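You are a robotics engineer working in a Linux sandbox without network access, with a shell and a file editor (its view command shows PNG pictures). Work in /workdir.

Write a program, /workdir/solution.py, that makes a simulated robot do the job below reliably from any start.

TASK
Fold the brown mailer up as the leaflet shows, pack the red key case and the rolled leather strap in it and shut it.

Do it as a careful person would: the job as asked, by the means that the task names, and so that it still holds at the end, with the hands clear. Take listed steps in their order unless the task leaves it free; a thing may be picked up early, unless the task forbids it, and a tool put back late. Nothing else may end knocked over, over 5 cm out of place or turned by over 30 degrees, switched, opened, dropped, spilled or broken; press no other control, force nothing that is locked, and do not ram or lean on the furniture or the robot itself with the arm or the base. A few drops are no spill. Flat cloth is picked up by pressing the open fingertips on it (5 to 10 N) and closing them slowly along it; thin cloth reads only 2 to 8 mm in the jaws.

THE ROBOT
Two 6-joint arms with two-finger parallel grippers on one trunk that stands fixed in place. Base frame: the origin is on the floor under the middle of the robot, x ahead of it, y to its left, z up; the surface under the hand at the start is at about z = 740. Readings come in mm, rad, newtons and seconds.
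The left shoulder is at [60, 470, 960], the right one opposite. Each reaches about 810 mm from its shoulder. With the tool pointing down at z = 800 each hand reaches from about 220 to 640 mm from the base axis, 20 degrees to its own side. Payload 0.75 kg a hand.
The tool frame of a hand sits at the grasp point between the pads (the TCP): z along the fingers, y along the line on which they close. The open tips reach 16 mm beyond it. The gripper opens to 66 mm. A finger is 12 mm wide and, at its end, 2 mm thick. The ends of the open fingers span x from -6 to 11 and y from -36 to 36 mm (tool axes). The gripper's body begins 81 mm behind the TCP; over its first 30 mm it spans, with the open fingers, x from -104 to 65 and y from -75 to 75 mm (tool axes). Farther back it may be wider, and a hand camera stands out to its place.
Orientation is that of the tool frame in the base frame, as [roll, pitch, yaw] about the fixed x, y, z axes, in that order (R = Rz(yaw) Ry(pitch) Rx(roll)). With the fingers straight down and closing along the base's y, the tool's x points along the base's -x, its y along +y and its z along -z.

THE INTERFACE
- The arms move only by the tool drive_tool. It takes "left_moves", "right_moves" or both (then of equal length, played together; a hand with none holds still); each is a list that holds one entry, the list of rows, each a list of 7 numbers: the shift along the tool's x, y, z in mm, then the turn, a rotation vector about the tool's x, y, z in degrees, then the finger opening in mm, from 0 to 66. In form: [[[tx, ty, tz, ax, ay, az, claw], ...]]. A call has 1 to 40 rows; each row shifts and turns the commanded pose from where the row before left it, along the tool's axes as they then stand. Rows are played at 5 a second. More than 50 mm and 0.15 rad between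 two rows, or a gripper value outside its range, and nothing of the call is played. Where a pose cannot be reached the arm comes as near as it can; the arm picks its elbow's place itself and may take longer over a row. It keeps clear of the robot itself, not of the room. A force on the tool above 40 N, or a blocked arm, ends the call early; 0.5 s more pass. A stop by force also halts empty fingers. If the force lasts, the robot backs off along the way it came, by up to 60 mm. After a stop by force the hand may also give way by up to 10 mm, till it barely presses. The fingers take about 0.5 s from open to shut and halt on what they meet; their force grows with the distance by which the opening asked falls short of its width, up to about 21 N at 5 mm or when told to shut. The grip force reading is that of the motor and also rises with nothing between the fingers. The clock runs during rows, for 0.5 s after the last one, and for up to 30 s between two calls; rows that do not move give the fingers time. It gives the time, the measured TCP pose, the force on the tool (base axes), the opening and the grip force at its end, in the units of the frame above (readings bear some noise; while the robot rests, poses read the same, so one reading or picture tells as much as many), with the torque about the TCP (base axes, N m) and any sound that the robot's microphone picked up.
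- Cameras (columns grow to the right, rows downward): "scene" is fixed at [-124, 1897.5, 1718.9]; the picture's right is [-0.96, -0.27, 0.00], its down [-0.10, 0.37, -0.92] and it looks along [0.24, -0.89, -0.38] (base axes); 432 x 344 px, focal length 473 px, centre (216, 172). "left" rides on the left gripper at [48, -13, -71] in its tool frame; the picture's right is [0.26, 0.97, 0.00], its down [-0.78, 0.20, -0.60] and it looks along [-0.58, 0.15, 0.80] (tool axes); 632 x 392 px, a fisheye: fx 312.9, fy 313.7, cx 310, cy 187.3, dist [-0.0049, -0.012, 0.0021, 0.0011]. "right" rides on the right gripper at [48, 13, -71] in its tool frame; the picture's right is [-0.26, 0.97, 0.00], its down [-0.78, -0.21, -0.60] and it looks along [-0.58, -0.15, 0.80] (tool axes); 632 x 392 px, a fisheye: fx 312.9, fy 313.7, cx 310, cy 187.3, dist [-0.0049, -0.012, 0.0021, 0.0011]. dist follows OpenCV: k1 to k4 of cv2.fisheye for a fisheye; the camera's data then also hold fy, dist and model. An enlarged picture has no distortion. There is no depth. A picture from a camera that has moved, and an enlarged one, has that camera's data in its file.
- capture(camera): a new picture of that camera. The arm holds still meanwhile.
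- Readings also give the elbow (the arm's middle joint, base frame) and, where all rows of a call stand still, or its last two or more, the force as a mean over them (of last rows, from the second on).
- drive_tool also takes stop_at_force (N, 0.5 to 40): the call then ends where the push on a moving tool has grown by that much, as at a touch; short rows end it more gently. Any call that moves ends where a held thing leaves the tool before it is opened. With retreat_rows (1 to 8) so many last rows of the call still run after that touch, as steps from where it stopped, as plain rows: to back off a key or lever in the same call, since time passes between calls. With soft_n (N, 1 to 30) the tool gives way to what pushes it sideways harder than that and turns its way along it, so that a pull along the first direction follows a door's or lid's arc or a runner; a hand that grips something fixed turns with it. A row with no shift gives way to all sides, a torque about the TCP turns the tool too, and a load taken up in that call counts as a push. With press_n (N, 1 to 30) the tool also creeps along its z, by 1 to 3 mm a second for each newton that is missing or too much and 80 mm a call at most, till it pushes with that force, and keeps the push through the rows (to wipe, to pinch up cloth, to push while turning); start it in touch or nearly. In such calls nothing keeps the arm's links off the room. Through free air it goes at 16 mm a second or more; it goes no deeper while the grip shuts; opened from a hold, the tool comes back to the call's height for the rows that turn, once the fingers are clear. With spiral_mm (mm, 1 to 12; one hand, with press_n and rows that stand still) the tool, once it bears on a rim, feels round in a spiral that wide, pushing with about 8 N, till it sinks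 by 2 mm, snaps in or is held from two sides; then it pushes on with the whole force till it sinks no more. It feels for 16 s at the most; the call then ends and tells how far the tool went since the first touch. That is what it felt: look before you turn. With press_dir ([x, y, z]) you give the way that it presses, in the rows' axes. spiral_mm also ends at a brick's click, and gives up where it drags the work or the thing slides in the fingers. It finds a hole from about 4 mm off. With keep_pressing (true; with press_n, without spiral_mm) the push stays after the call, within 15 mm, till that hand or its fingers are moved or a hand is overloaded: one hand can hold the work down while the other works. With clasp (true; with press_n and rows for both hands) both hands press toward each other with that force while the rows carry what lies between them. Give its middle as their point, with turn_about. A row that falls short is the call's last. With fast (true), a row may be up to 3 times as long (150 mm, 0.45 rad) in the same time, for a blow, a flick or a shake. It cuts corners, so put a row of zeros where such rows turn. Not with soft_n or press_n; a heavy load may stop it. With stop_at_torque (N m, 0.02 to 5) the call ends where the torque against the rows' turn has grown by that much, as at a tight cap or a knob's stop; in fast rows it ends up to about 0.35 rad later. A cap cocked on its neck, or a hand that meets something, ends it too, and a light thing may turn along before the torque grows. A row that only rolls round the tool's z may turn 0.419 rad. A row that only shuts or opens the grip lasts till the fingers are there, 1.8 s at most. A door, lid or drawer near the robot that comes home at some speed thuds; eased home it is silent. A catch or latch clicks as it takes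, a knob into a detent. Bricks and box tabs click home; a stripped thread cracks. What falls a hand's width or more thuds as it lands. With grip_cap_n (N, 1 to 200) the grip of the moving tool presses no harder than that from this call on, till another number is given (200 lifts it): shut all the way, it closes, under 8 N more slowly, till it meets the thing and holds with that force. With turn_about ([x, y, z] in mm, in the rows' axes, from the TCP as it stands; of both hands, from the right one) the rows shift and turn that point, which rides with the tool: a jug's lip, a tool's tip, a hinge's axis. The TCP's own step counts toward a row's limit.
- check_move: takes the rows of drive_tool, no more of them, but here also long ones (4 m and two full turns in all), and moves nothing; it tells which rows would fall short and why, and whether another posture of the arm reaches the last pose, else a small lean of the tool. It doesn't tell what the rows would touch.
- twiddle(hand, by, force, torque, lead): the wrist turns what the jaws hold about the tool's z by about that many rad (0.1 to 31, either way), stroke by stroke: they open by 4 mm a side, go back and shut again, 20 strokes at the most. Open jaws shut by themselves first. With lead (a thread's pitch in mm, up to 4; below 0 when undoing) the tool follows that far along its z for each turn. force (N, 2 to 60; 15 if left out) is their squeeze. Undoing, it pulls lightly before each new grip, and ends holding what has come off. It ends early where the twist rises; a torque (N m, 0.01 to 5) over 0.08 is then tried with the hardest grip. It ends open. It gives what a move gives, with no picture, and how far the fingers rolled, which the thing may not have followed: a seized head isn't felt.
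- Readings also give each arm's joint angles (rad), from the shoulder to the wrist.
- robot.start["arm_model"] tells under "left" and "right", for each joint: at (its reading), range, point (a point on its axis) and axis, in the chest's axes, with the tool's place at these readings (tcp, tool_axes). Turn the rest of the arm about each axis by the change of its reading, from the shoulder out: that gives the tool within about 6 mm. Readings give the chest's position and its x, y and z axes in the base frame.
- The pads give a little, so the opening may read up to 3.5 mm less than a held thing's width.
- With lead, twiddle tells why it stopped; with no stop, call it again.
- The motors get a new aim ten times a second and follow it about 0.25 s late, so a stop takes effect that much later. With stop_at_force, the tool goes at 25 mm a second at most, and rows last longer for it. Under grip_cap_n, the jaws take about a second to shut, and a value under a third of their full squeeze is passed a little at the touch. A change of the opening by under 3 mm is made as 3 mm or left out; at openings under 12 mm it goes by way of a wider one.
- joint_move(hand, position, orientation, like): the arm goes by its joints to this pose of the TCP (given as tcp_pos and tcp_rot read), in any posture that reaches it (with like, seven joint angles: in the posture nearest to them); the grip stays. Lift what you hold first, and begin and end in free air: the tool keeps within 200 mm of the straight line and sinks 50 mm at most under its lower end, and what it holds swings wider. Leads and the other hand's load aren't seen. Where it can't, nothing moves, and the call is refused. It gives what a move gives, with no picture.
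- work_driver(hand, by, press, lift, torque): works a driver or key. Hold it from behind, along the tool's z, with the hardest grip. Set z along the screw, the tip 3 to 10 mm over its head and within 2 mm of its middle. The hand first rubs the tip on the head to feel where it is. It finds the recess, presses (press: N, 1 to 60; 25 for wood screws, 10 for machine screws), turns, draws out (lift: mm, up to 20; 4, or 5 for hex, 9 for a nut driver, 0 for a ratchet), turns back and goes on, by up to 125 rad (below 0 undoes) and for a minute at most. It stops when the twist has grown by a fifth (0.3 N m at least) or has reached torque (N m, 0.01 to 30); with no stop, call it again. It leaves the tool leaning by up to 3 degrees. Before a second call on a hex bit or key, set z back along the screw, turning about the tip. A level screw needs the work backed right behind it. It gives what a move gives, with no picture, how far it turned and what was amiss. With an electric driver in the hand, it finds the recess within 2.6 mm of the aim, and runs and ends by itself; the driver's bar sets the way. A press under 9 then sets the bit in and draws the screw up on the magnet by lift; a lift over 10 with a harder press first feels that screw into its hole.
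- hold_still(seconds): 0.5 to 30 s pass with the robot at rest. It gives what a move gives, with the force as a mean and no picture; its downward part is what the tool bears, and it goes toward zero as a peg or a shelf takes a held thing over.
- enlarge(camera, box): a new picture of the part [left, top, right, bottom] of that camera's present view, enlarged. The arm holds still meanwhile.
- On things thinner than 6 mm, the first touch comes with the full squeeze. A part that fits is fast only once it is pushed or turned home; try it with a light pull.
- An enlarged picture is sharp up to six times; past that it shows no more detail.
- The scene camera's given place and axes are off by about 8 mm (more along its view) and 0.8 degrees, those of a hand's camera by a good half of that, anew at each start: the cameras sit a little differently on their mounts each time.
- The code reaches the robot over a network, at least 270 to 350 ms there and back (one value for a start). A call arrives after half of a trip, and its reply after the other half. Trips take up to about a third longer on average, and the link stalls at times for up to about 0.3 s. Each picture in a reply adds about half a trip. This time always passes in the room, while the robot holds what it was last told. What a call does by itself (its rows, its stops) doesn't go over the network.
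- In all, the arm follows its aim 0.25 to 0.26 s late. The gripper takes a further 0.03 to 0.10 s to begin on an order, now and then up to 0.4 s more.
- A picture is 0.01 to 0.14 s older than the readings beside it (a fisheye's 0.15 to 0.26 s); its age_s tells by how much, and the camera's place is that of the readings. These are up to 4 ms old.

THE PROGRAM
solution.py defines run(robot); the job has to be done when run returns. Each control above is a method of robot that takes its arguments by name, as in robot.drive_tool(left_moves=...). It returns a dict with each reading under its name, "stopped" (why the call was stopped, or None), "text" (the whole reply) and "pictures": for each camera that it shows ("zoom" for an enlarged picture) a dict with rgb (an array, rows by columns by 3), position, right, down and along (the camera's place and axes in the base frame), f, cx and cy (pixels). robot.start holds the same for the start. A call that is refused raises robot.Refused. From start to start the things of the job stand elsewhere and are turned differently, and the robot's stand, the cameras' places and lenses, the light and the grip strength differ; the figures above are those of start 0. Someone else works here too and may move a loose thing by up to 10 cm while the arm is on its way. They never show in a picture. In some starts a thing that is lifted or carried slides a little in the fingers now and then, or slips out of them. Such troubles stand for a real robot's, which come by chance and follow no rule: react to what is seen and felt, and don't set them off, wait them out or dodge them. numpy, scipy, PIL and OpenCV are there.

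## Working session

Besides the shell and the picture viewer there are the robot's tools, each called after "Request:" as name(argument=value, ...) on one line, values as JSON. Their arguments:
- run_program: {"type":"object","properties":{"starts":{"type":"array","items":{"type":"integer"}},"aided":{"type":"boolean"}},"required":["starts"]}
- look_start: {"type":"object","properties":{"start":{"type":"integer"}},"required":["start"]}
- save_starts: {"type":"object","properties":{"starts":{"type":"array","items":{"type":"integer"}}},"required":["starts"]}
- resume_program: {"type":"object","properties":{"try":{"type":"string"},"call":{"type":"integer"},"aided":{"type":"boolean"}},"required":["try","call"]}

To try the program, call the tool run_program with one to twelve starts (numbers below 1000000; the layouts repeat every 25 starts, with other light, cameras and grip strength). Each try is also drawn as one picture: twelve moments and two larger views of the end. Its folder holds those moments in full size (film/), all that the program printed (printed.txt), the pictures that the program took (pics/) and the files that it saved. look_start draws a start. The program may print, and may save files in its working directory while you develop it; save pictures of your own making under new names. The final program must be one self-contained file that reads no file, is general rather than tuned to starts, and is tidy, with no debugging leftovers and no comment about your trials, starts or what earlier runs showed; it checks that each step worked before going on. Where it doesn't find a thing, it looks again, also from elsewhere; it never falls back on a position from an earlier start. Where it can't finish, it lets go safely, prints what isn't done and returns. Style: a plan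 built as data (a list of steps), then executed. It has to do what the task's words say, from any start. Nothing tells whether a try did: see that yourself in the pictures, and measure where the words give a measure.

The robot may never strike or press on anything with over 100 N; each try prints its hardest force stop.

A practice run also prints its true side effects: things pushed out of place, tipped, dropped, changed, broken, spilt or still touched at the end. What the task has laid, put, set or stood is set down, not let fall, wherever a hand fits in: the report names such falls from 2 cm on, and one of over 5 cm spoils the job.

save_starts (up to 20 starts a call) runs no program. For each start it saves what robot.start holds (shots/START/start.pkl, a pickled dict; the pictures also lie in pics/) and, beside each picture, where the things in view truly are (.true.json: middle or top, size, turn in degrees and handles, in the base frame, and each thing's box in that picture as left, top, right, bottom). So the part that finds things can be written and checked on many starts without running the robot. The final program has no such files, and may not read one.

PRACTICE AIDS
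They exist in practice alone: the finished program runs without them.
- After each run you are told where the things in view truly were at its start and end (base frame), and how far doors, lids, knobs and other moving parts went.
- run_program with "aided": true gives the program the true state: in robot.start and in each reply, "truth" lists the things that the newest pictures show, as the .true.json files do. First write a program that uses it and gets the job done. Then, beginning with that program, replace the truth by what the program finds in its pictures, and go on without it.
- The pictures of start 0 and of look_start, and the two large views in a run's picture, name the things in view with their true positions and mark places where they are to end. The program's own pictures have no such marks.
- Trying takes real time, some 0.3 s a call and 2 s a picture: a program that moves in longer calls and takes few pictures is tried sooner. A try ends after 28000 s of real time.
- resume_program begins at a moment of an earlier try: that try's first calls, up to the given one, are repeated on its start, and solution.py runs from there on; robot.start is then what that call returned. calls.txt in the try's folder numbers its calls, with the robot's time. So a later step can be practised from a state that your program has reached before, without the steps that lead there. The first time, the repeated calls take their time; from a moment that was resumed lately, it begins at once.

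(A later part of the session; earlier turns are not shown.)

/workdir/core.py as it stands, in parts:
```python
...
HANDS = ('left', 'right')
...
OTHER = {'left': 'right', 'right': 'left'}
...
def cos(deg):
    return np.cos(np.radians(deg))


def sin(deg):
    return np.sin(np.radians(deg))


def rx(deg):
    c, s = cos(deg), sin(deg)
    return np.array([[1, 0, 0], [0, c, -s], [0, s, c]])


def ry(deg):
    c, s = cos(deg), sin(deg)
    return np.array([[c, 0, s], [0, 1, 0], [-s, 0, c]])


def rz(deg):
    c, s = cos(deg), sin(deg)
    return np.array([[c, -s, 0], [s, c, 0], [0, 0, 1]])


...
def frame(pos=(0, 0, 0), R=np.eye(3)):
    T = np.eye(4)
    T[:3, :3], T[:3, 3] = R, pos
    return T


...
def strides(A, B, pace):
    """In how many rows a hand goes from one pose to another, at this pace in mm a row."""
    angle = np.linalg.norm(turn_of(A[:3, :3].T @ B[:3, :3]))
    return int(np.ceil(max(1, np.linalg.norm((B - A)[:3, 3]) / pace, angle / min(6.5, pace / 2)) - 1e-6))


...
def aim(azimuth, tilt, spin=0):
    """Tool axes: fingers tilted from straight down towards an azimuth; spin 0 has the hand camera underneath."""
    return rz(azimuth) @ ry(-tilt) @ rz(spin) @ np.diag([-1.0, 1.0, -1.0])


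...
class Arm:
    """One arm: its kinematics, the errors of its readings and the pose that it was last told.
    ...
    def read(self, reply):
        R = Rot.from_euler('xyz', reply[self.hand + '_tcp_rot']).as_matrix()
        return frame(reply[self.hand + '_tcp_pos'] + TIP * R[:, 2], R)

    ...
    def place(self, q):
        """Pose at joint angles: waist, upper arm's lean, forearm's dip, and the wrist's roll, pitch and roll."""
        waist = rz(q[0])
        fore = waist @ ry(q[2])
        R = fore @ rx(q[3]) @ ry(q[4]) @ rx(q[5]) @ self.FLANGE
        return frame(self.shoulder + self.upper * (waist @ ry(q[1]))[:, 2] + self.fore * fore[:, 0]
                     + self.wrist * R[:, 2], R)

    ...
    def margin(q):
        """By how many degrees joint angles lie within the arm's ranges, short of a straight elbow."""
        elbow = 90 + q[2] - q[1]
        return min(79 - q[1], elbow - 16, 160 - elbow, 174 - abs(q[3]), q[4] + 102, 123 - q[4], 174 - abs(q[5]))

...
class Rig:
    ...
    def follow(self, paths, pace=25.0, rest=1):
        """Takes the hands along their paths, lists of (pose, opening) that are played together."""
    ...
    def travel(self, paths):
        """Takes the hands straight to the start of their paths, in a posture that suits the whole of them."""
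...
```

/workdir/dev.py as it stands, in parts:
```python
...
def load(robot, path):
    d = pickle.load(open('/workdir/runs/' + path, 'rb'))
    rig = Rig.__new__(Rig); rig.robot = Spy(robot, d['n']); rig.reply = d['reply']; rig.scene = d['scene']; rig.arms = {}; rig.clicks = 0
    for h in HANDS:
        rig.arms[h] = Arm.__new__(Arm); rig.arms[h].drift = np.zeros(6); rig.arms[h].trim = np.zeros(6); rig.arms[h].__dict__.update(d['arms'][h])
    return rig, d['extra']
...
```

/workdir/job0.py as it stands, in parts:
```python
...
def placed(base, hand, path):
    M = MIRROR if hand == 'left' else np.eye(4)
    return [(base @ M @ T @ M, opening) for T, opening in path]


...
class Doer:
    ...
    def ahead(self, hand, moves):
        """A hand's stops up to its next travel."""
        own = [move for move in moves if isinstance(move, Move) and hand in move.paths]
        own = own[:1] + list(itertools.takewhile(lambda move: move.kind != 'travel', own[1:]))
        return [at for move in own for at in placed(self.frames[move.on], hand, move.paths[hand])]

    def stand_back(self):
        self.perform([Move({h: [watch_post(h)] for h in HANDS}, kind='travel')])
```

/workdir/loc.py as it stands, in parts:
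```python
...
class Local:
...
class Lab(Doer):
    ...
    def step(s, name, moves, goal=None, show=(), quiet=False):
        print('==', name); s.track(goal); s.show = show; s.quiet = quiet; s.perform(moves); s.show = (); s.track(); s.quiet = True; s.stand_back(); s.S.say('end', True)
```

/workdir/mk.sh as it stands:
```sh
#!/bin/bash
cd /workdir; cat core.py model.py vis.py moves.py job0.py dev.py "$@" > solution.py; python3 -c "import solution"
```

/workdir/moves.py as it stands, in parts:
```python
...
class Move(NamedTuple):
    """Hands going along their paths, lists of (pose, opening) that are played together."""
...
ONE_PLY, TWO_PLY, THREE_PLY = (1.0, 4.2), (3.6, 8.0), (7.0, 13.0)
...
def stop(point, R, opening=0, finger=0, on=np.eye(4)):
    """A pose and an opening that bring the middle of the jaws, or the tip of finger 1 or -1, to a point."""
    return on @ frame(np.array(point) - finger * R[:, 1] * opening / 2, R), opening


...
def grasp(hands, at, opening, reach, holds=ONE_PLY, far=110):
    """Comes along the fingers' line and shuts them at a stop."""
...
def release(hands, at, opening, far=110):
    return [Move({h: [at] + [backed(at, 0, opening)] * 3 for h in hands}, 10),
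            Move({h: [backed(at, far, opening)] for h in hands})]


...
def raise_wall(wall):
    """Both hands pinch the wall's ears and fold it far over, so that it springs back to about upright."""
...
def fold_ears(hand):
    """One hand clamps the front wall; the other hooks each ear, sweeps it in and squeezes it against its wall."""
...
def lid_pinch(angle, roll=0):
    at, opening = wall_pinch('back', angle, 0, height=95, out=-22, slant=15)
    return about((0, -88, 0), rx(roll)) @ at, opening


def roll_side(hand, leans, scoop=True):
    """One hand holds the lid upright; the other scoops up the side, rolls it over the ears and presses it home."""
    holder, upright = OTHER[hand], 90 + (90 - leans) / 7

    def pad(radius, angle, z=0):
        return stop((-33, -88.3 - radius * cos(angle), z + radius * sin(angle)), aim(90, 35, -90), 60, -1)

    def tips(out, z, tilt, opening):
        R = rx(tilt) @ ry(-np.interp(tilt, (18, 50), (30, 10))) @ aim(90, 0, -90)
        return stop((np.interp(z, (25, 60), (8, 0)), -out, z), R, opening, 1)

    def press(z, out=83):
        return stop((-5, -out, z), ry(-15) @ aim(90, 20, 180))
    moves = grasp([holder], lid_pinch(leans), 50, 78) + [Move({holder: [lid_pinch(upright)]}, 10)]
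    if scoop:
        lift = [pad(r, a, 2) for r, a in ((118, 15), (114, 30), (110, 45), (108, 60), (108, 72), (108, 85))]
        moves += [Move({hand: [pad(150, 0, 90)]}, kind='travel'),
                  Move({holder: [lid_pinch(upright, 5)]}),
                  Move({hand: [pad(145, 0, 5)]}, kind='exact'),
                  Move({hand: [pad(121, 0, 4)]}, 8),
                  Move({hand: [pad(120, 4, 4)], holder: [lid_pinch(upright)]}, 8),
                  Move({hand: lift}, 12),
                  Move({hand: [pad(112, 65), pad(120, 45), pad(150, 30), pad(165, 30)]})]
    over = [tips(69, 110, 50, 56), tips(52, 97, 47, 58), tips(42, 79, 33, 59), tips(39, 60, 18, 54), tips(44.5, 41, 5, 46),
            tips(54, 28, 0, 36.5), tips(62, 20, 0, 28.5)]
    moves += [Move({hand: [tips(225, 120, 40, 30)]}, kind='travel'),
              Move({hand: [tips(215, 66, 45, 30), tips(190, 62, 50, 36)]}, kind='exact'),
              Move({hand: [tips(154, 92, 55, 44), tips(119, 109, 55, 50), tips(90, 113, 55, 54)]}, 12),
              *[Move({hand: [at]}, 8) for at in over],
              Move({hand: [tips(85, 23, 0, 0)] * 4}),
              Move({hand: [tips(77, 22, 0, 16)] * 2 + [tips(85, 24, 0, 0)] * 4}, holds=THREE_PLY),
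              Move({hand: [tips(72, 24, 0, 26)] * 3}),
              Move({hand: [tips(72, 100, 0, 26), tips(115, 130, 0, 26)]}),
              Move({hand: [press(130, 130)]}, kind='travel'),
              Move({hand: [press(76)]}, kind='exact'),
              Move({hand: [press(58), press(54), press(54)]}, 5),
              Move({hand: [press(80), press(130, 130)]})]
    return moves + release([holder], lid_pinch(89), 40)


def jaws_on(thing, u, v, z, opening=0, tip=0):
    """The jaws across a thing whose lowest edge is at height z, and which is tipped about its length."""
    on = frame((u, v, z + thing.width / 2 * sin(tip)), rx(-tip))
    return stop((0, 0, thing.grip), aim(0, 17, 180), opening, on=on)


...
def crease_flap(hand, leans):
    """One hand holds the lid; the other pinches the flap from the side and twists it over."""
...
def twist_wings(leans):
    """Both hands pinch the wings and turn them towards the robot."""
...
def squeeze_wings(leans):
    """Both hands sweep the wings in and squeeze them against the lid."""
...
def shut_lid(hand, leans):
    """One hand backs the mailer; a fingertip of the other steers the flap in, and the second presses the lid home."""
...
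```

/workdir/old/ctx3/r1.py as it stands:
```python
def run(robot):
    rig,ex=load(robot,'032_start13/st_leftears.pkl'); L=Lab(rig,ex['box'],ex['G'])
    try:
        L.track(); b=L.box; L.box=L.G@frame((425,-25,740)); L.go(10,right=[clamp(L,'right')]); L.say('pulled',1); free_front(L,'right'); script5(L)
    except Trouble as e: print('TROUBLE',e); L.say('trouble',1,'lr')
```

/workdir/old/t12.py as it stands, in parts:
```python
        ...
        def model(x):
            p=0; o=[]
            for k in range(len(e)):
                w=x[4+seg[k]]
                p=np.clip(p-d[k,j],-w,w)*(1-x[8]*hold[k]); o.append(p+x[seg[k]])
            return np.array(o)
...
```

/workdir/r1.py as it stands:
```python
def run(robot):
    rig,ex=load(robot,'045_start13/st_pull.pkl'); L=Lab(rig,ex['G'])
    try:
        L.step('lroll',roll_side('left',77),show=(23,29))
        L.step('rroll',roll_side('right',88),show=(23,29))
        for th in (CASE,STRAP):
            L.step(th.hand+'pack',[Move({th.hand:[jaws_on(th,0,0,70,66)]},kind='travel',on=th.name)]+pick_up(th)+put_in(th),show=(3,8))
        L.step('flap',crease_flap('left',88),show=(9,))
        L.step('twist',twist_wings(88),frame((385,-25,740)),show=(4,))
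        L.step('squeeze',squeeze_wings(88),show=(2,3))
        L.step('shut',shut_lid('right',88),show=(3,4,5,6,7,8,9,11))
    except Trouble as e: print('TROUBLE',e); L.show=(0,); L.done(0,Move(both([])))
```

View /workdir/pics/m.png

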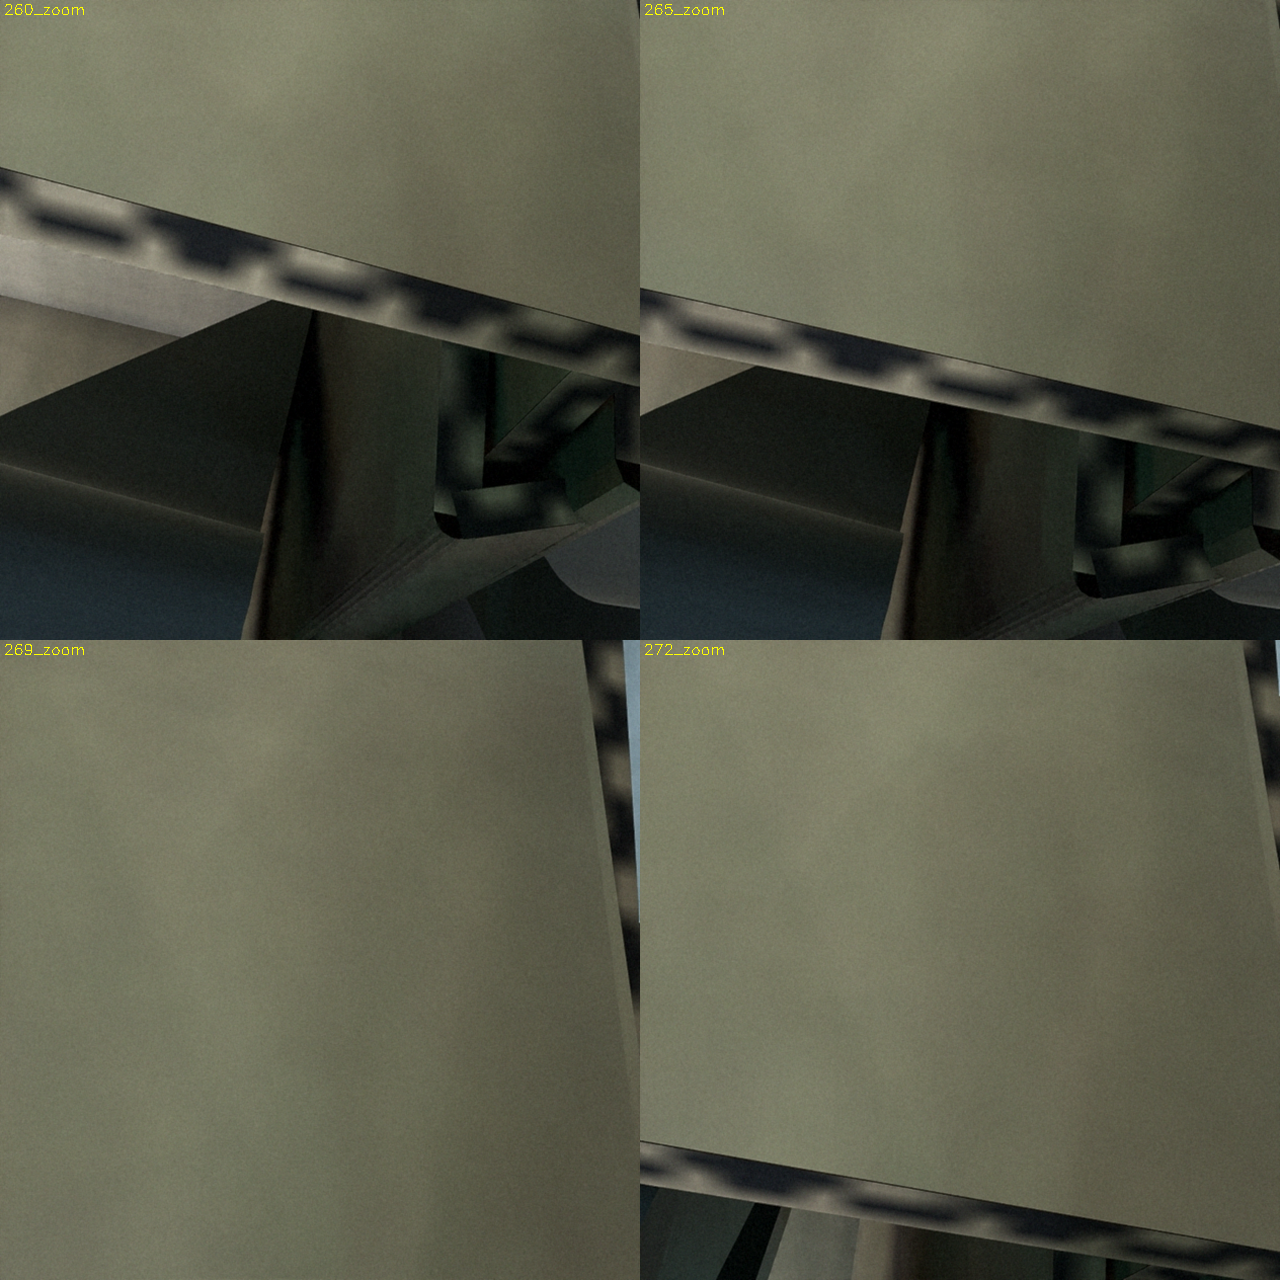

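```bash
cd /workdir
python3 - <<'E'
s=open('moves.py').read()
a=s.index("def roll_side"); b=s.index("def jaws_on")
new='''def roll_side(hand, leans, scoop=True):
    """One hand holds the lid upright; the other scoops up the side, rolls it over the ears and presses it home."""
    holder, upright = OTHER[hand], 90 + (90 - leans) / 7

    def pad(radius, angle, z=0):
        return stop((-33, -88.3 - radius * cos(angle), z + radius * sin(angle)), aim(90, 35, -90), 60, -1)

    def tips(out, z, tilt, opening):
        return stop((-12, -out, z), rx(tilt) @ ry(-9) @ aim(90, 0, 90), opening, -1)

    def press(z, out=83):
        return stop((-12, -out, z), rx(8) @ ry(-9) @ aim(90, 0, 90))
    moves = grasp([holder], lid_pinch(leans), 50, 78) + [Move({holder: [lid_pinch(upright)]}, 10)]
    if scoop:
        lift = [pad(r, a, 2) for r, a in ((118, 15), (114, 30), (110, 45), (108, 60), (108, 72), (108, 85))]
        moves += [Move({hand: [pad(150, 0, 90)]}, kind='travel'),
                  Move({holder: [lid_pinch(upright, 5)]}),
                  Move({hand: [pad(145, 0, 5)]}, kind='exact'),
                  Move({hand: [pad(121, 0, 4)]}, 8),
                  Move({hand: [pad(120, 4, 4)], holder: [lid_pinch(upright)]}, 8),
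                  Move({hand: lift}, 12),
                  Move({hand: [pad(112, 65), pad(120, 45), pad(150, 30), pad(165, 30)]})]
    over = [tips(69, 110, 36, 56), tips(52, 97, 30, 58), tips(42, 79, 23, 59), tips(39, 60, 14, 54), tips(44.5, 41, 5, 46),
            tips(54, 28, 0, 36.5), tips(62, 20, 0, 28.5)]
    moves += [Move({hand: [tips(225, 120, 40, 30)]}, kind='travel'),
              Move({hand: [tips(215, 66, 45, 30), tips(190, 62, 50, 36)]}, kind='exact'),
              Move({hand: [tips(154, 92, 52, 44), tips(119, 109, 48, 50), tips(90, 113, 42, 54)]}, 12),
              *[Move({hand: [at]}, 8) for at in over],
              Move({hand: [tips(85, 23, 0, 0)] + [tips(85, 26, 0, 0)] * 3}),
              Move({hand: [tips(77, 23, 0, 16)] * 2 + [tips(85, 27, 0, 0)] * 4}, holds=THREE_PLY),
              Move({hand: [tips(85, 17, 0, 0)]}, 5),
              Move({hand: [tips(77, 17, 0, 16)] * 3}),
              Move({hand: [tips(77, 30, 0, 16)] + [tips(85, 28, 0, 0)] * 4}, holds=THREE_PLY),
              Move({hand: [tips(85, 18, 0, 0)]}, 5),
              Move({hand: [tips(72, 18, 0, 26)] * 3}),
              Move({hand: [tips(72, 85, 0, 26)]}),
              Move({hand: [press(85), press(79)]}, kind='exact'),
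              Move({hand: [press(58), press(54), press(54)]}, 5),
              Move({hand: [press(80), press(130, 130)]})]
    return moves + release([holder], lid_pinch(89), 40)


'''
s=s[:a]+new+s[b:]
open('moves.py','w').write(s)
E
cat > kin.py <<'E'
"""dry kinematic check of move lists: least joint margin and least wrist pitch per step"""
import pickle
exec(open('/workdir/core.py').read()); exec(open('/workdir/model.py').read()); exec(open('/workdir/vis.py').read()); exec(open('/workdir/moves.py').read()); exec(open('/workdir/job0.py').read())
np.set_printoptions(precision=1, suppress=True, linewidth=220)
START = pickle.load(open('/workdir/shots/13/start.pkl', 'rb'))
class Fake:
    start=START
class Dry(Rig):
    def play(s, stops, rest):
        for h,way in stops.items():
            a=s.arms[h]
            for q,w in way:
                s.rec.append((s.k,h,s.kind,Arm.margin(q),abs(q[4]),np.abs(q-a.joints).max(),q)); a.joints=q; a.width=w
            a.goal=frame(a.shift)@a.place(a.joints+a.offsets)
    def true_up(s,*h): pass
class DryDoer(Doer):
    def done(s,k,move): pass
def dry(moves,box,goal=None,frames={},offs=0,rng=None):
    rig=Dry(Fake); D=DryDoer(rig); D.frames={'mailer':box,'goal':box if goal is None else goal,**frames}; rig.rec=[]; rig.k=-1; rig.kind='travel'
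    if offs:
        for a in rig.arms.values(): a.offsets=rng.normal(size=6)*[.5,.5,.5,2.5,2.5,2.5]
    D.stand_back(); rig.rec=[]
    for k,m in enumerate(moves):
        if not isinstance(m,Move): continue
        rig.k=k; rig.kind=m.kind
        if m.kind=='travel': rig.travel({h:D.ahead(h,moves[k:]) for h in m.paths})
        else: rig.follow({h:placed(D.frames[m.on],h,p) for h,p in m.paths.items()},m.pace)
    R=rig.rec; W=[r for r in R if r[2]!='travel']
    a=min(R,key=lambda r:r[3]); b=min(W,key=lambda r:r[4]); c=max(W,key=lambda r:r[5])
    return 'margin %d@%d%s%s pitch %d@%d%s step %d@%d%s'%(a[3],a[0],a[1][0],a[6].round().astype(int) if a[3]<8 else '',b[4],b[0],b[1][0],c[5],c[0],c[1][0]), R
E
cat > k1.py <<'E'
exec(open('kin.py').read())
for h in HANDS:
  for x,y,yaw in ((420,-25,0),(440,-25,0),(400,-25,0),(420,-45,0),(420,-5,0),(420,-25,6),(420,-25,-6)):
    print(h,x,y,yaw,dry(roll_side(h,85),frame((x,y,740),rz(yaw)))[0])
E
python3 k1.py
```

```text
left 420 -25 0 margin -14@24l[-53  58  31 189 -54 -57] pitch 25@15l step 8@13l
left 440 -25 0 margin -14@24l[-51  60  28 188 -56 -55] pitch 27@15l step 7@13l
left 400 -25 0 margin -15@24l[-54  56  33 189 -52 -60] pitch 23@15l step 9@13l
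left 420 -45 0 margin -14@24l[-54  61  28 189 -57 -58] pitch 25@15l step 8@13l
left 420 -5 0 margin -14@24l[-51  55  33 189 -51 -56] pitch 26@15l step 8@13l
left 420 -25 6 margin -15@24l[-54  58  31 189 -55 -65] pitch 19@15l step 11@13l
left 420 -25 -6 margin -13@24l[-51  58  30 188 -54 -50] pitch 32@16l step 6@13l
right 420 -25 0 margin -15@24r[  49   51   37 -189  -47   55] pitch 26@16r step 7@13r
right 440 -25 0 margin -14@24r[  47   53   35 -189  -49   52] pitch 28@16r step 6@13r
right 400 -25 0 margin -15@24r[  51   49   39 -190  -46   57] pitch 24@16r step 8@13r
right 420 -45 0 margin -15@24r[  47   49   39 -189  -45   54] pitch 26@16r step 7@13r
right 420 -5 0 margin -15@24r[  50   54   35 -189  -50   56] pitch 26@16r step 7@13r
right 420 -25 6 margin -14@24r[  48   52   37 -188  -47   47] pitch 31@16r step 5@18r
right 420 -25 -6 margin -16@24r[  50   51   37 -190  -48   62] pitch 21@16r step 9@13r
```

```bash
cd /workdir && python3 - <<'E'
s=open('moves.py').read()
s=s.replace("""        return stop((-12, -out, z), rx(tilt) @ ry(-9) @ aim(90, 0, 90), opening, -1)
""","""        lean = np.interp(tilt, (5, 14, 23, 30), (29, 23, 11, 5))
        return stop((10, -out, z), rx(tilt) @ ry(-lean) @ aim(90, 0, -90), opening, 1)
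""").replace("""        return stop((-12, -out, z), rx(8) @ ry(-9) @ aim(90, 0, 90))
""","""        return stop((-5, -out, z), ry(-12) @ aim(90, 14, 180))
""").replace("""              Move({hand: [tips(72, 85, 0, 26)]}),
              Move({hand: [press(85), press(79)]}, kind='exact'),
""","""              Move({hand: [tips(72, 100, 0, 26), tips(115, 130, 0, 26)]}),
              Move({hand: [press(130, 130)]}, kind='travel'),
              Move({hand: [press(81)]}, kind='exact'),
""")
open('moves.py','w').write(s)
E
python3 k1.py; cat > l2.py <<'E'
exec(open('loc.py').read())
S=Local(frame((420,-25,740)),angles={'back':86,'front':83,**{h+' '+w+' ear':95 for h in HANDS for w in ('back','front')}})
try:
    L=Lab(S); L.quiet=True; L.stand_back(); L.step('l',roll_side('left',86),quiet=True); L.step('r',roll_side('right',86),quiet=True)
finally: pass
E
python3 l2.py
```

```text
left 420 -25 0 margin 19@6r pitch 30@18l step 8@18l
left 440 -25 0 margin 17@2r pitch 32@18l step 8@18l
left 400 -25 0 margin 21@6r pitch 29@18l step 9@18l
left 420 -45 0 margin 19@21l pitch 32@8l step 8@18l
left 420 -5 0 margin 18@2r pitch 28@18l step 9@18l
left 420 -25 6 margin 15@2r pitch 27@8l step 8@13l
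left 420 -25 -6 margin 22@6r pitch 29@18l step 8@18l
right 420 -25 0 margin 17@2l pitch 25@18r step 10@18r
right 440 -25 0 margin 14@2l pitch 26@18r step 10@18r
right 400 -25 0 margin 19@6l pitch 23@18r step 11@18r
right 420 -45 0 margin 15@2l pitch 22@18r step 12@18r
right 420 -5 0 margin 18@2l pitch 27@18r step 9@18r
right 420 -25 6 margin 20@6l pitch 23@18r step 11@18r
right 420 -25 -6 margin 12@2l pitch 25@18r step 10@18r
== l
19p l46   [417 -28   0] y-1 t0 front=83 back=83 lid=7 flap=29 LfrontE=89 LbackE=89 Louter=85 Ltop=63 Linner=70 RfrontE=95 RbackE=95 | Ld405~flap:13 | 
20p l37   [420 -30   2] y-2 t1 back=80 lid=11 flap=62 Louter=89 Ltop=76 Linner=85 | Ld405~flap:21 | 
21p l29   [420 -29   2] y-2 t1 flap=73 Linner=92 | Ld405~flap:16 | 
22p l11   [417 -24   6] y-1 t3 back=82 flap=69 Ltop=89 Linner=90 | Ld405~flap:15 | 
23p l9    [412 -20   7] y-0 t2 lid=8 flap=37 | Ld405~flap:9 | 
25p l16   [412 -24   2] y0 t1 back=83 | Lcam~front:1 | 
26p l9    [413 -23   2] y0 t1 lid=6 flap=32 | Ld405~flap:1 | 
29p l26   [414 -24   2] y-0 t2 flap=28 | Ld405~flap:5 | 
end       [415 -26   0] y-0 t0 front=83 back=84 lid=0 flap=28 LfrontE=90 LbackE=90 Louter=90 Ltop=90 Linner=90 RfrontE=95 RbackE=95 |  | 
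== r
19p r46   [411 -22   0] y-0 t0 lid=7 flap=57 RfrontE=89 RbackE=89 Router=86 Rtop=65 Rinner=73 | Rd405~flap:13 | 
20p r37   [413 -20   2] y-0 t1 flap=81 Router=89 Rtop=81 Rinner=85 | Rd405~flap:18 | 
21p r29   [413 -20   2] y-0 t1 flap=89 Rtop=88 | Rd405~flap:16 | 
22p r11   [409 -28   5] y-0 t3 flap=86 Rtop=90 Rinner=90 | Rd405~flap:26 | 
23p r11   [409 -28   6] y0 t3 flap=82 | Rd405~flap:16 | 
24p r11   [411 -26   2] y0 t2  | Rd405~flap:19 | 
25p r16   [411 -26   2] y0 t1 flap=85 | Rd405~flap:20 | 
26p r11   [408 -28   7] y-0 t3 lid=9 flap=78 | Rcam~front:2 Rd405~flap:13 | 
27p r11   [409 -27   3] y0 t2  | Rd405~flap:16 | 
28p r26   [410 -26   3] y-0 t2  | Rd405~flap:16 | 
29p r26   [410 -30   5] y0 t3 lid=6 flap=35 | Rd405~flap:5 | 
end       [410 -22   0] y0 t0 front=83 back=83 lid=0 flap=36 LfrontE=90 LbackE=90 Louter=90 Ltop=90 Linner=90 RfrontE=90 RbackE=90 Router=90 Rtop=89 Rinner=90 |  | 
```

```bash
cd /workdir && python3 - <<'E'
s=open('moves.py').read()
s=s.replace("np.interp(tilt, (5, 14, 23, 30), (29, 23, 11, 5))","np.interp(tilt, (12, 23, 30), (30, 14, 5))").replace("stop((10, -out, z), rx(tilt)","stop((8, -out, z), rx(tilt)").replace("tips(39, 60, 14, 54)","tips(39, 60, 12, 54)").replace("tips(44.5, 41, 5, 46)","tips(44.5, 41, 4, 46)")
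open('moves.py','w').write(s)
E
python3 k1.py | cut -d' ' -f1-4,7- | tr '\n' ';'; python3 l2.py
```

```text
left 420 -25 0 pitch 27@18l step 10@18l;left 440 -25 0 pitch 29@18l step 9@18l;left 400 -25 0 pitch 26@18l step 10@18l;left 420 -45 0 pitch 29@18l step 9@18l;left 420 -5 0 pitch 25@18l step 10@18l;left 420 -25 6 pitch 27@15l step 10@17l;left 420 -25 -6 pitch 26@18l step 10@18l;right 420 -25 0 pitch 21@18r step 12@18r;right 440 -25 0 pitch 23@18r step 12@18r;right 400 -25 0 pitch 20@18r step 13@18r;right 420 -45 0 pitch 19@18r step 14@18r;right 420 -5 0 pitch 24@18r step 11@18r;right 420 -25 6 pitch 20@18r step 14@18r;right 420 -25 -6 pitch 22@18r step 12@18r;== l
end       [417 -25   0] y-0 t0 front=83 back=85 LfrontE=90 LbackE=90 Louter=90 Ltop=90 Linner=90 RfrontE=95 RbackE=95 |  | 
== r
end       [415 -22   0] y0 t0 front=83 back=85 LfrontE=90 LbackE=90 Louter=90 Ltop=90 Linner=90 RfrontE=90 RbackE=90 Router=90 Rtop=90 Rinner=90 |  | 
```

```bash
cd /workdir && python3 - <<'E'
s=open('moves.py').read()
s=s.replace("*[Move({hand: [at]}, 8) for at in over],","*[Move({hand: [at]}, 7) for at in over],")
open('moves.py','w').write(s)
s=open('core.py').read()
s=s.replace("angle / min(6.5, pace / 2))","angle / min(6.5, pace / 2.5))")
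open('core.py','w').write(s)
s=open('r1.py').read()
s=s.replace("show=(23,29)","show=(33,)")
open('r1.py','w').write(s)
E
./mk.sh r1.py
```

```text
(no output)
```

Request:
resume_program(try="045_start13", call=186, aided=true)

```text
start 13: the program ran to its end; ended at 724 s after 150 calls; force stops 0; side effects: order box lid is still touched; picture: runs/048_start13/film.png
truly, at the start (base frame, mm): brown mailer middle [320.0, -93.0, 741.0], turned -85.0 degrees; red key case middle [383.0, -435.0, 748.0], turned 19.0 degrees; brown mailer inside top [324.0, -93.0, 743.0], turned -85.0 degrees; rolled leather strap middle [370.0, 283.0, 751.0], turned -90.0 degrees; brown mailer right inner wall middle [337.0, -281.0, 741.0], turned to 0.0 degrees (shut 90.0, open 0.0); brown mailer right wall top middle [334.0, -247.0, 741.0], turned to 0.0 degrees (shut 90.0, open 0.0); brown mailer right outer wall middle [331.0, -213.0, 741.0], turned to -0.0 degrees (shut 90.0, open 0.0); brown mailer right back ear middle [414.0, -193.0, 741.0], turned to 0.0 degrees (shut 90.0, open 0.0); brown mailer left back ear middle [393.0, 23.0, 741.0], turned to 0.0 degrees (shut 90.0, open 0.0); brown mailer left outer wall middle [308.0, 26.0, 741.0], turned to -0.0 degrees (shut 90.0, open 0.0); brown mailer left wall top middle [305.0, 61.0, 741.0], turned to 0.0 degrees (shut 90.0, open 0.0); brown mailer right front ear middle [246.0, -209.0, 741.0], turned to -0.0 degrees (shut 90.0, open 0.0); brown mailer left inner wall middle [302.0, 95.0, 741.0], turned to 0.0 degrees (shut 90.0, open 0.0); brown mailer left lid wing middle [479.0, 23.0, 741.0], turned to 0.0 degrees (shut 90.0, open 0.0); brown mailer back wall middle [405.0, -85.0, 741.0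], turned to -0.0 degrees (shut 90.0, open 0.0); brown mailer left front ear middle [226.0, 7.0, 741.0], turned to -0.0 degrees (shut 90.0, open 0.0)
truly, at the end (base frame, mm): brown mailer middle [429.0, -28.0, 742.0], turned -90.0 degrees; red key case middle [427.0, -67.0, 751.0], turned 0.0 degrees; brown mailer inside top [433.0, -28.0, 743.0], turned -90.0 degrees; rolled leather strap middle [432.0, 2.0, 754.0], turned -89.0 degrees; brown mailer right lid wing middle [484.0, -128.0, 857.0], turned to 0.1 degrees (shut 90.0, open 0.0); brown mailer right wall top middle [430.0, -114.0, 805.0], turned to 83.4 degrees (shut 90.0, open 0.0); brown mailer right back ear middle [460.0, -113.0, 772.0], turned to 89.5 degrees (shut 90.0, open 0.0); brown mailer lid middle [484.0, -28.0, 857.0], turned to -0.1 degrees (shut 90.0, open 0.0); brown mailer right inner wall middle [430.0, -110.0, 774.0], turned to 95.9 degrees (shut 90.0, open 0.0); brown mailer right outer wall middle [430.0, -117.0, 773.0], turned to 89.6 degrees (shut 90.0, open 0.0); brown mailer back wall middle [483.0, -28.0, 773.0], turned to 89.9 degrees (shut 90.0, open 0.0); brown mailer tuck flap middle [484.0, -28.0, 937.0], turned to -0.0 degrees (shut 90.0, open 0.0); brown mailer front wall middle [375.0, -29.0, 773.0], turned to 89.4 degrees (shut 90.0, open 0.0); brown mailer left lid wing middle [483.0, 72.0, 857.0], turned to 0.1 degrees (shut 90.0, open 0.0); brown mailer left wall top middle [429.0, 57.0, 805.0], turned to 80.6 degrees (shut 90.0, open 0.0); brown mailer left inner wall middle [429.0, 53.0, 775.0], turned to 98.7 degrees (shut 90.0, open 0.0)
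truly, parts that move: brown mailer right inner wall turns from 90 (shut) to 0 (open) degrees: 0 at the start, 0 to 109.9 on the way, 95.9 at the end; brown mailer right wall top turns from 90 (shut) to 0 (open) degrees: 0 at the start, 0 to 99.2 on the way, 83.4 at the end; brown mailer right outer wall turns from 90 (shut) to 0 (open) degrees: -0 at the start, -0 to 90.5 on the way, 89.6 at the end; brown mailer right back ear turns from 90 (shut) to 0 (open) degrees: 0 at the start, 0 to 94.6 on the way, 89.5 at the end; brown mailer left back ear turns from 90 (shut) to 0 (open) degrees: 0 at the start, 0 to 95.6 on the way, 89.5 at the end; brown mailer left outer wall turns from 90 (shut) to 0 (open) degrees: -0 at the start, -0 to 90.6 on the way, 89.6 at the end; brown mailer left wall top turns from 90 (shut) to 0 (open) degrees: 0 at the start, 0 to 95 on the way, 80.6 at the end; brown mailer right front ear turns from 90 (shut) to 0 (open) degrees: -0 at the start, -0 to 94.5 on the way, 89.5 at the end
saved lroll at call 234
saved rroll at call 282
saved rightpack at call 303
saved leftpack at call 328
TROUBLE the arm was stopped: out of reach
```

```bash
cd /workdir && tail -n +21 runs/048_start13/log.txt | cut -c1-210; ls runs/048_start13/pics | grep png | tr '\n' ' '
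```

```text
[212 466s] lroll 20p box(425 -30 2)y0t1 Linner=51 Ltop=92 front~84 |l e(6 -3 9) F(-4 8 5) w34.8
[213 468s] lroll 21p box(425 -29 3)y0t1 LbackE=90 LfrontE=90 Linner=61 Louter=89 Ltop=95 |l e(6 -3 7) F(0 -3 4) w28.8
[214 470s] lroll 22p box(423 -27 3)y0t1 Linner=108 Ltop=72 back~89 front~83 |l e(4 -1 4) F(4 -6 -5) w8.4
[215 472s] lroll 23p box(422 -26 3)y0t1 Linner=104 Ltop=76 |l e(3 0 1) F(3 -6 -6) w8.4
[216 473s] lroll 24p box(424 -28 3)y-1t1  |l e(6 -1 10) F(-5 7 9) w8.4
[217 475s] lroll 25p box(424 -28 3)y0t1 Linner=102 |l e(5 0 4) F(-3 3 3) w16.4
[218 477s] lroll 26p box(423 -25 4)y0t2 Ltop=78 |l e(2 1 -5) F(1 -3 1) w8.4
[219 479s] lroll 27p box(424 -25 3)y0t2  back~91 front~81 |l e(3 1 4) F(-5 4 4) w8.4
[220 481s] lroll 28p box(425 -26 3)y0t2  |l e(3 1 3) F(-3 5 3) w26.4
[221 483s] lroll 29p box(425 -26 3)y0t3  |l e(4 2 5) F(6 -10 -3) w26.4
[222 488s] lroll 30t box(425 -26 3)y0t3  |l e(4 2 4) F(7 -8 -1) w0.0
[225 492s] lroll 31e box(426 -26 3)y0t3  front~80 |l e(0 -1 1) F(-7 8 1) w0.0
  TEXT 226 ['heard: click, click']
[226 495s] lroll 32p box(426 -30 4)y-1t2 Linner=99 Louter=90 Ltop=80 front~83 |l e(5 -4 13) F(-2 2 16) w0.0
[228 497s] lroll 33p box(426 -30 4)y0t2  front~88 |l e(0 1 -2) F(7 -7 -3) w0.0
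[229 499s] lroll 34p box(425 -28 0)y0t0  |r e(3 -2 1) F(-8 -2 4) w40.0
[230 501s] lroll 35p box(425 -28 0)y0t0  |r e(0 -2 1) F(7 2 -6) w40.0
[232 508s] lroll_end 0t box(425 -28 0)y0t0  |l e(0 1 0) F(6 -7 -1) w65.6 |r e(1 -2 1) F(8 4 -1) w66.0
[235 513s] rroll 0t box(425 -28 0)y0t0  |l e(-2 0 -1) F(-8 1 5) w49.6
[239 519s] rroll 1e box(425 -28 0)y0t0  |l e(0 1 0) F(9 -3 -7) w49.6
[240 521s] rroll 2p box(425 -28 0)y0t0  |l e(0 -1 4) F(-8 5 5) w49.6
[241 524s] rroll 3p box(427 -28 1)y0t0 lid=-0 back~89 lid~89 |l e(1 -1 5) F(-7 3 5) w2.0
[242 525s] rroll 4p box(426 -27 1)y0t0 lid=1 lid~91 |l e(2 1 5) F(10 -5 -6) w2.0
[243 531s] rroll 5t box(426 -27 1)y0t0  |r e(-1 -3 0) F(-2 0 2) w60.0
[244 532s] rroll 6p box(424 -26 8)y0t5  |l e(0 1 5) F(2 -1 4) w2.0
[246 536s] rroll 7e box(424 -26 8)y0t5  |r e(1 0 0) F(7 1 -7) w60.0
[247 538s] rroll 8p box(425 -26 8)y0t5  |r e(-1 0 2) F(-5 -3 4) w60.0
[248 539s] rroll 9p box(425 -27 1)y0t0 Rinner=3 Router=7 Rtop=4 |r e(0 -1 0) F(-1 0 -7) w60.0 |l e(1 1 5) F(1 0 -6) w2.0
[249 543s] rroll 10p box(427 -26 1)y0t1 Rinner=6 Router=77 Rtop=7 |r e(1 -3 1) F(-6 -6 1) w60.0
[250 546s] rroll 11p box(427 -27 2)y0t1 Rinner=1 Router=36 Rtop=1 back~91 |r e(0 0 0) F(9 3 -5) w60.0
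[251 547s] rroll 12t box(428 -28 2)y0t1  |r e(0 -1 0) F(-8 -1 3) w30.0
[253 550s] rroll 13e box(429 -28 2)y0t2  front~86 |r e(0 1 1) F(-7 -1 4) w36.0
[254 554s] rroll 14p box(430 -27 3)y0t2 lid=-0 Rinner=3 Router=86 Rtop=4 |r e(1 -3 1) F(-2 -1 -4) w53.6
[255 555s] rroll 15p box(431 -26 3)y0t2 Rinner=9 Router=90 Rtop=11 |r e(3 -6 -1) F(-8 -6 2) w56.8
[256 557s] rroll 16p box(431 -26 3)y0t2 Rinner=13 Rtop=32 |r e(5 -6 1) F(-7 -6 4) w56.8
[257 559s] rroll 17p box(430 -26 3)y0t2 Rtop=65 |r e(4 -6 1) F(2 0 5) w59.6
[258 562s] rroll 18p box(430 -27 3)y0t2 Rinner=10 Rtop=98 |r e(3 -5 0) F(-1 -1 4) w53.6
[259 563s] rroll 19p box(429 -28 3)y0t3 Rinner=32 |r e(1 -2 0) F(-5 -7 5) w46.0
[260 565s] rroll 20p box(429 -28 3)y0t2 Rinner=51 |r e(1 -1 2) F(-6 -7 4) w34.8
[261 566s] rroll 21p box(429 -28 3)y1t2 RbackE=93 RfrontE=93 Rinner=60 |r e(2 1 4) F(2 4 8) w27.2
[262 568s] rroll 22p box(429 -31 3)y1t3 RbackE=90 RfrontE=90 Rinner=110 Rtop=70 back~93 |r e(1 -2 1) F(3 4 -4) w8.4
[263 570s] rroll 23p box(427 -33 4)y0t3 Rinner=108 Rtop=72 |r e(0 -4 -2) F(2 4 -6) w8.4
[264 572s] rroll 24p box(429 -30 4)y1t2  |r e(2 -1 6) F(-2 -1 11) w8.4
[265 574s] rroll 25p box(429 -30 4)y0t2 Rinner=101 Rtop=79 |r e(2 -4 0) F(-1 0 4) w16.4
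[266 576s] rroll 26p box(426 -35 6)y0t3  |r e(-1 -5 -8) F(2 4 0) w8.4
[267 577s] rroll 27p box(428 -33 5)y0t3  |r e(0 -4 1) F(-3 -2 6) w8.4
[268 579s] rroll 28p box(430 -30 5)y0t3  |r e(3 -7 -2) F(-1 -1 2) w26.4
[269 582s] rroll 29p box(430 -30 5)y0t3  |r e(1 -5 -1) F(6 8 -3) w26.4
[270 587s] rroll 30t box(430 -30 6)y0t3  |r e(0 -4 -2) F(6 5 -4) w0.0
[273 591s] rroll 31e box(431 -30 6)y0t3  |r e(1 0 -1) F(0 0 -3) w0.0
  TEXT 274 ['heard: click, click']
[274 593s] rroll 32p box(429 -26 5)y2t3 lid=2 Rinner=97 Rtop=83 back~90 front~89 |r e(5 1 13) F(-4 -6 16) w0.0
[276 596s] rroll 33p box(428 -25 5)y1t3  |r e(2 2 2) F(8 6 -4) w0.0
[277 598s] rroll 34p box(428 -27 0)y0t0  |l e(1 1 4) F(-7 3 3) w40.0
[278 600s] rroll 35p box(428 -27 0)y0t0  |l e(1 1 1) F(8 -3 -6) w40.0
[280 606s] rroll_end 0t box(428 -27 0)y0t0  |l e(2 1 4) F(7 -5 -1) w66.0 |r e(1 0 2) F(8 4 0) w65.6
[283 616s] rightpack 0t box(428 -27 0)y0t0  |r e(0 2 1) F(-7 1 3) w65.6
[284 618s] rightpack 1e box(428 -27 0)y0t0  |r e(0 0 1) F(0 0 2) w65.6
[285 620s] rightpack 2p box(428 -27 0)y0t0  |r e(0 1 2) F(2 -1 2) w65.6
[287 622s] rightpack 3p box(428 -27 0)y0t0   case[ -43. -408.    8.] y18 t0 |r e(0 1 1) F(-1 0 3) w44.8
[288 624s] rightpack 4p box(428 -27 0)y0t0   case[ -43. -407.   37.] y19 t0 |r e(0 2 0) F(-1 0 -8) w44.8
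[290 639s] rightpack 5t box(428 -27 0)y0t0   case[ -25. -168.   96.] y0 t1 |r e(0 0 0) F(-5 -5 1) w44.8
[293 645s] rightpack 6e box(428 -27 0)y0t0   case[  0. -34.  87.] y0 t13 |r e(-1 1 0) F(7 10 -4) w44.8
[295 648s] rightpack 7e box(428 -27 0)y0t0   case[  1. -35.  24.] y0 t13 |r e(0 -1 -1) F(-3 -5 3) w44.8
[297 650s] rightpack 8p box(428 -27 0)y0t0   case[  1. -36.  16.] y0 t13 |r e(0 -1 3) F(-7 -10 9) w44.8
[298 653s] rightpack 9p box(428 -27 0)y0t0   case[  1. -37.  11.] y0 t0 |r e(-1 -2 -2) F(-4 -6 3) w52.0
[299 656s] rightpack 10p box(428 -27 0)y0t0  |r e(0 -1 -1) F(8 9 -2) w52.0
[301 661s] rightpack_end 0t box(428 -27 0)y0t0  |l e(1 2 7) F(0 -2 -2) w66.0 |r e(-1 0 0) F(7 6 0) w66.0
[304 668s] leftpack 0t box(428 -27 0)y0t0  |l e(2 -2 3) F(0 -1 2) w66.0
[308 673s] leftpack 1e box(428 -27 0)y0t0  |l e(0 0 -1) F(3 -3 0) w66.0
[309 675s] leftpack 2p box(428 -27 0)y0t0  |l e(0 1 0) F(0 -1 4) w66.0
[311 677s] leftpack 3p box(428 -27 0)y0t0  |l e(-1 0 -1) F(-2 3 4) w53.6
[312 679s] leftpack 4p box(428 -27 0)y0t0  strap[-55. 313.  40.] y-90 t0 |l e(0 1 -1) F(0 1 -7) w53.6
[313 682s] leftpack 5t box(428 -27 0)y0t0  strap[-23. 173. 102.] y-90 t1 |l e(0 1 1) F(-4 5 1) w53.6
[317 688s] leftpack 6e box(428 -27 0)y0t0  strap[ 4. 29. 99.] y-90 t11 |l e(0 -3 5) F(6 -8 -4) w53.6
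[320 693s] leftpack 7e box(428 -27 0)y0t0  strap[ 4. 32. 31.] y-90 t12 |l e(0 0 0) F(-2 0 -4) w53.6
[322 695s] leftpack 8p box(428 -27 0)y0t0  strap[ 5. 31. 21.] y-90 t12 |l e(0 -1 1) F(1 -2 2) w53.6
[323 697s] leftpack 9p box(428 -27 0)y0t0  strap[ 5. 33. 14.] y-90 t0 |l e(-1 1 -2) F(-3 4 2) w59.6
[324 701s] leftpack 10p box(428 -27 0)y0t0  |l e(1 2 0) F(7 -12 -2) w59.6
[326 706s] leftpack_end 0t box(428 -27 0)y0t0  |l e(1 2 0) F(6 -7 -1) w65.6 |r e(-2 -1 2) F(1 2 0) w66.0
[329 711s] flap 0t box(428 -27 0)y0t0  |r e(-1 0 0) F(-8 -1 4) w50.0
[331 714s] flap 1e box(428 -27 0)y0t0  |r e(1 -1 0) F(-9 0 4) w50.0
[332 716s] flap 2p box(428 -27 0)y0t0  |r e(0 -1 0) F(-8 -5 5) w50.0
[333 719s] flap 3p box(430 -28 1)y1t0 lid=-2  case[  3. -38.  11.] y0 t0 lid~88 |r e(1 -1 0) F(-7 -4 4) w2.0
[334 720s] flap 4p box(429 -28 1)y0t0 lid=-0  case[  1. -38.  11.] y0 t0 strap[ 5. 31. 14.] y-89 t0 lid~90 |r e(2 -2 0) F(10 2 -6) w2.0
  TEXT 335 ["left hand out of reach, approached as far as the arm can: row 8 (row 8: the arm can't take that pose from this posture; short by 5.0 mm and 0.052 rad)"]
[336 723s] flap 0p box(429 -28 1)y0t0  |l e(0 0 0) F(2 1 5) w39.6 |r e(2 -2 0) F(9 3 -6) w2.0
231_right.png 276_zoom.png 280_zoom.png 281_left.png 283_right.png 327_zoom.png 332_zoom.png 333_left.png 334_right.png 339_zoom.png 350_zoom.png 354_zoom.png 355_left.png 356_right.png 365_zoom.png 376_zoom.png 381_zoom.png 382_left.png 383_right.png 391_zoom.png 
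```

```bash
cd /workdir && cat > k1.py <<'E'
exec(open('kin.py').read())
box=frame((428,-27,740))
for name,mv,goal in (('flap',crease_flap('left',88),None),('flapR',crease_flap('right',88),None),('twist',twist_wings(88),frame((385,-25,740))),('sq',squeeze_wings(88),None),('shut',shut_lid('right',88),None),('ears',fold_ears('left'),None),('earsR',fold_ears('right'),None),('back',raise_wall('back'),None),('front',raise_wall('front'),None)):
    t,R=dry(mv,box if name not in('sq','shut') else frame((385,-25,740)),goal); T=[r for r in R if r[2]=='travel']
    print(name,t,'| travel min pitch',{h:round(min([r[4] for r in T if r[1]==h]+[99])) for h in HANDS})
    if name=='flap':
        for r in T:
            if r[1]=='left': print(r[6].round(),end=' ')
        print([r[6].round() for r in R if r[1]=='left'][-1])
E
python3 k1.py; grep -n joint_move -r old/*/*.py *.py | head -5; tail -3 runs/048_start13/calls.txt
```

```text
flap margin 19@2r pitch 64@4r step 5@9l | travel min pitch {'left': 2, 'right': 39}
[-44.  12.  31. -18.  30.  37.] [-45.  12.  32. -14.  25.  34.] [-46.  11.  33. -10.  21.  31.] [-46.  11.  34.  -6.  16.  27.] [-46.  11.  36.  -2.  12.  24.] [-46.  11.  37.   2.   7.  21.] [-46.  12.  39.   6.   3.  17.] [-45.  12.  41.  10.  -2.  14.] [-44.  13.  42.  14.  -6.  11.] [-43.  14.  44.  18. -11.   7.] [-41.  15.  45.  22. -16.   4.] [-39.  16.  47.  26. -20.   1.] [-38.  18.  48.  30. -25.  -3.] [-36.  19.  50.  34. -29.  -6.] [-33.  21.  51.  38. -34.  -9.] [-31.  23.  52.  42. -38. -13.] [-29.  25.  52.  46. -43. -16.] [-27.  27.  53.  50. -47. -19.] [-25.  30.  53.  54. -52. -23.] [-23.  33.  53.  58. -56. -26.] [-21.  36.  53.  62. -61. -29.] [-19.  39.  52.  66. -66. -33.] [-18.  42.  51.  70. -70. -36.] [-17.  45.  49.  74. -75. -39.] [-16.  49.  46.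  78. -79. -43.] [-17.  48.  53.  76. -80.  26.]
flapR margin 16@2l pitch 59@4l step 5@9r | travel min pitch {'left': 37, 'right': 2}
twist margin 24@2l pitch 42@4l step 11@4l | travel min pitch {'left': 0, 'right': 0}
sq margin 22@3l pitch 62@3l step 3@1r | travel min pitch {'left': 34, 'right': 36}
shut margin 0@2l[-33  78  28 -70  75 114] pitch 32@6r step 4@5r | travel min pitch {'left': 34, 'right': 36}
ears margin 10@13l pitch 30@2r step 3@1r | travel min pitch {'left': 37, 'right': 36}
earsR margin 7@13r[  17   52   77  102   67 -166] pitch 32@2l step 3@13r | travel min pitch {'left': 35, 'right': 39}
back margin 2@2l[ -27   76   25  131  -65 -170] pitch 35@7l step 8@4l | travel min pitch {'left': 0, 'right': 1}
front margin 25@4l pitch 22@3l step 13@4l | travel min pitch {'left': 0, 'right': 0}
334 720.2 s drive_tool
335 722.9 s drive_tool
336 723.3 s enlarge
```

```bash
cd /workdir && python3 - <<'E'
import pickle,numpy as np
np.set_printoptions(precision=1,suppress=True,linewidth=200)
for n in (328,334,336):
    try: d=pickle.load(open('runs/048_start13/st_c%d.pkl'%n,'rb'))
    except: d=pickle.load(open('runs/048_start13/st_leftpack.pkl','rb'))
    print(n,np.degrees(d['reply']['left_joint angles']),d['arms']['left']['joints'],d['arms']['left']['offsets'], d['arms']['left']['trim'])
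print(d['reply']['text'][:600])
E
grep -n "def travel" -A28 old/ctx3/core.py | head -60
```

```text
328 [ 42.5   0.4   0.  119.9  24.3  32.5 -38. ] [-43.1  11.9  30.2 -23.2  32.5  36.8] [-0.2  0.3  0.3  1.2  1.3  3.5] [ 0.  -0.3  0.3 -0.  -0.3 -0.2]
334 [ 42.5   0.1   0.  120.2  24.4  32.4 -37.9] [-43.1  11.9  30.2 -23.2  32.5  36.8] [-0.2  0.3  0.3  1.2  1.3  3.5] [ 0.  -0.3  0.3 -0.  -0.3 -0.2]
336 [ 45.5  -0.7   0.  129.9  12.1   1.  -30.5] [-45.5  10.5  39.2 -12.9   0.9  31.2] [-0.2  0.3  0.3  1.2  1.3  3.5] [ 0.  -0.3  0.3 -0.  -0.3 -0.2]
t: 722.9
left_tcp_pos: [368.4, 154.9, 942.1]
left_tcp_rot: [2.787, 0.813, 1.871]
left_ft_force: [1.5, 0.7, 4.8]
left_wrist_torque: [0.12, 0.18, -0.09]
left_width: 39.6
left_grasp_force: 0.0
left_joint angles: [0.794, -0.012, 0.0, 2.267, 0.211, 0.017, -0.532]
left_elbow: [99.2, 430.0, 1260.9]
left hand out of reach, approached as far as the arm can: row 8 (row 8: the arm can't take that pose from this posture; short by 5.0 mm and 0.052 rad)
right_tcp_pos: [497.6, -116.6, 847.8]
right_tcp_rot: [-3.098, 1.332, -1.59]
right_ft_force: [8.6, 3.4, -6.1]
right_wrist_torque: [0.05, 0.03, 0.14]
right_wi
232:    def travel(self, paths):
233-        """Takes the hands straight to the start of their paths, in a posture that suits the whole of them."""
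234-        ends = {h: self.arms[h].posture_for([T for T, _ in path]) for h, path in paths.items()}
235-        for n in (1, 2, 4, 6, 9, 13, 18, 25, 34, 46, 62, 85):
236-            ways = {h: [self.arms[h].swing(self.arms[h].joints, end, i / n) for i in range(n + 1)] for h, end in ends.items()}
237-            if all(self.arms[h].small_step(p, q) for h, way in ways.items() for p, q in zip(way, way[1:])):
238-                break
239-        self.play({h: [(q, paths[h][0][1]) for q in way[1:]] for h, way in ways.items()}, 1)
240-
241-    def play(self, stops, settle):
242-        """Drives the arms through lists of (joint readings, opening)."""
243-        for h, way in stops.items():
244-            for joints, _ in way:
245-                if Arm.margin(joints) < 0:
246-                    raise Trouble('the %s hand cannot reach %s, joints %s' % (h, self.arms[h].place(joints)[:3, 3].round(), joints.round()))
247-        while any(stops.values()):
248-            count = 40 - settle
249-            rows = {h: [self.arms[h].row_to(*stop) for stop in way[:count]] for h, way in stops.items()}
250-            self.reply = self.robot.drive_tool(**{h + '_moves': [r + [[0.0] * 6 + r[-1][6:]] * settle] for h, r in rows.items()})
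251-            why = self.reply['stopped'] or ('out of reach' if 'out of reach' in self.reply['text'] else None)
252-            if why:
253-                for h in stops:
254-                    self.resync(h)
255-                row = re.search(r'row (\d+).*left the tool', self.reply['text'])
256-                if not row:
257-                    raise Trouble('the arm was stopped: ' + why)
258-                count = min(int(row.group(1)), *map(len, rows.values())) - 1
259-                stops = {h: self.arms[h].approach(way[count]) + way[count + 1:] for h, way in stops.items()}
260-            else:
```

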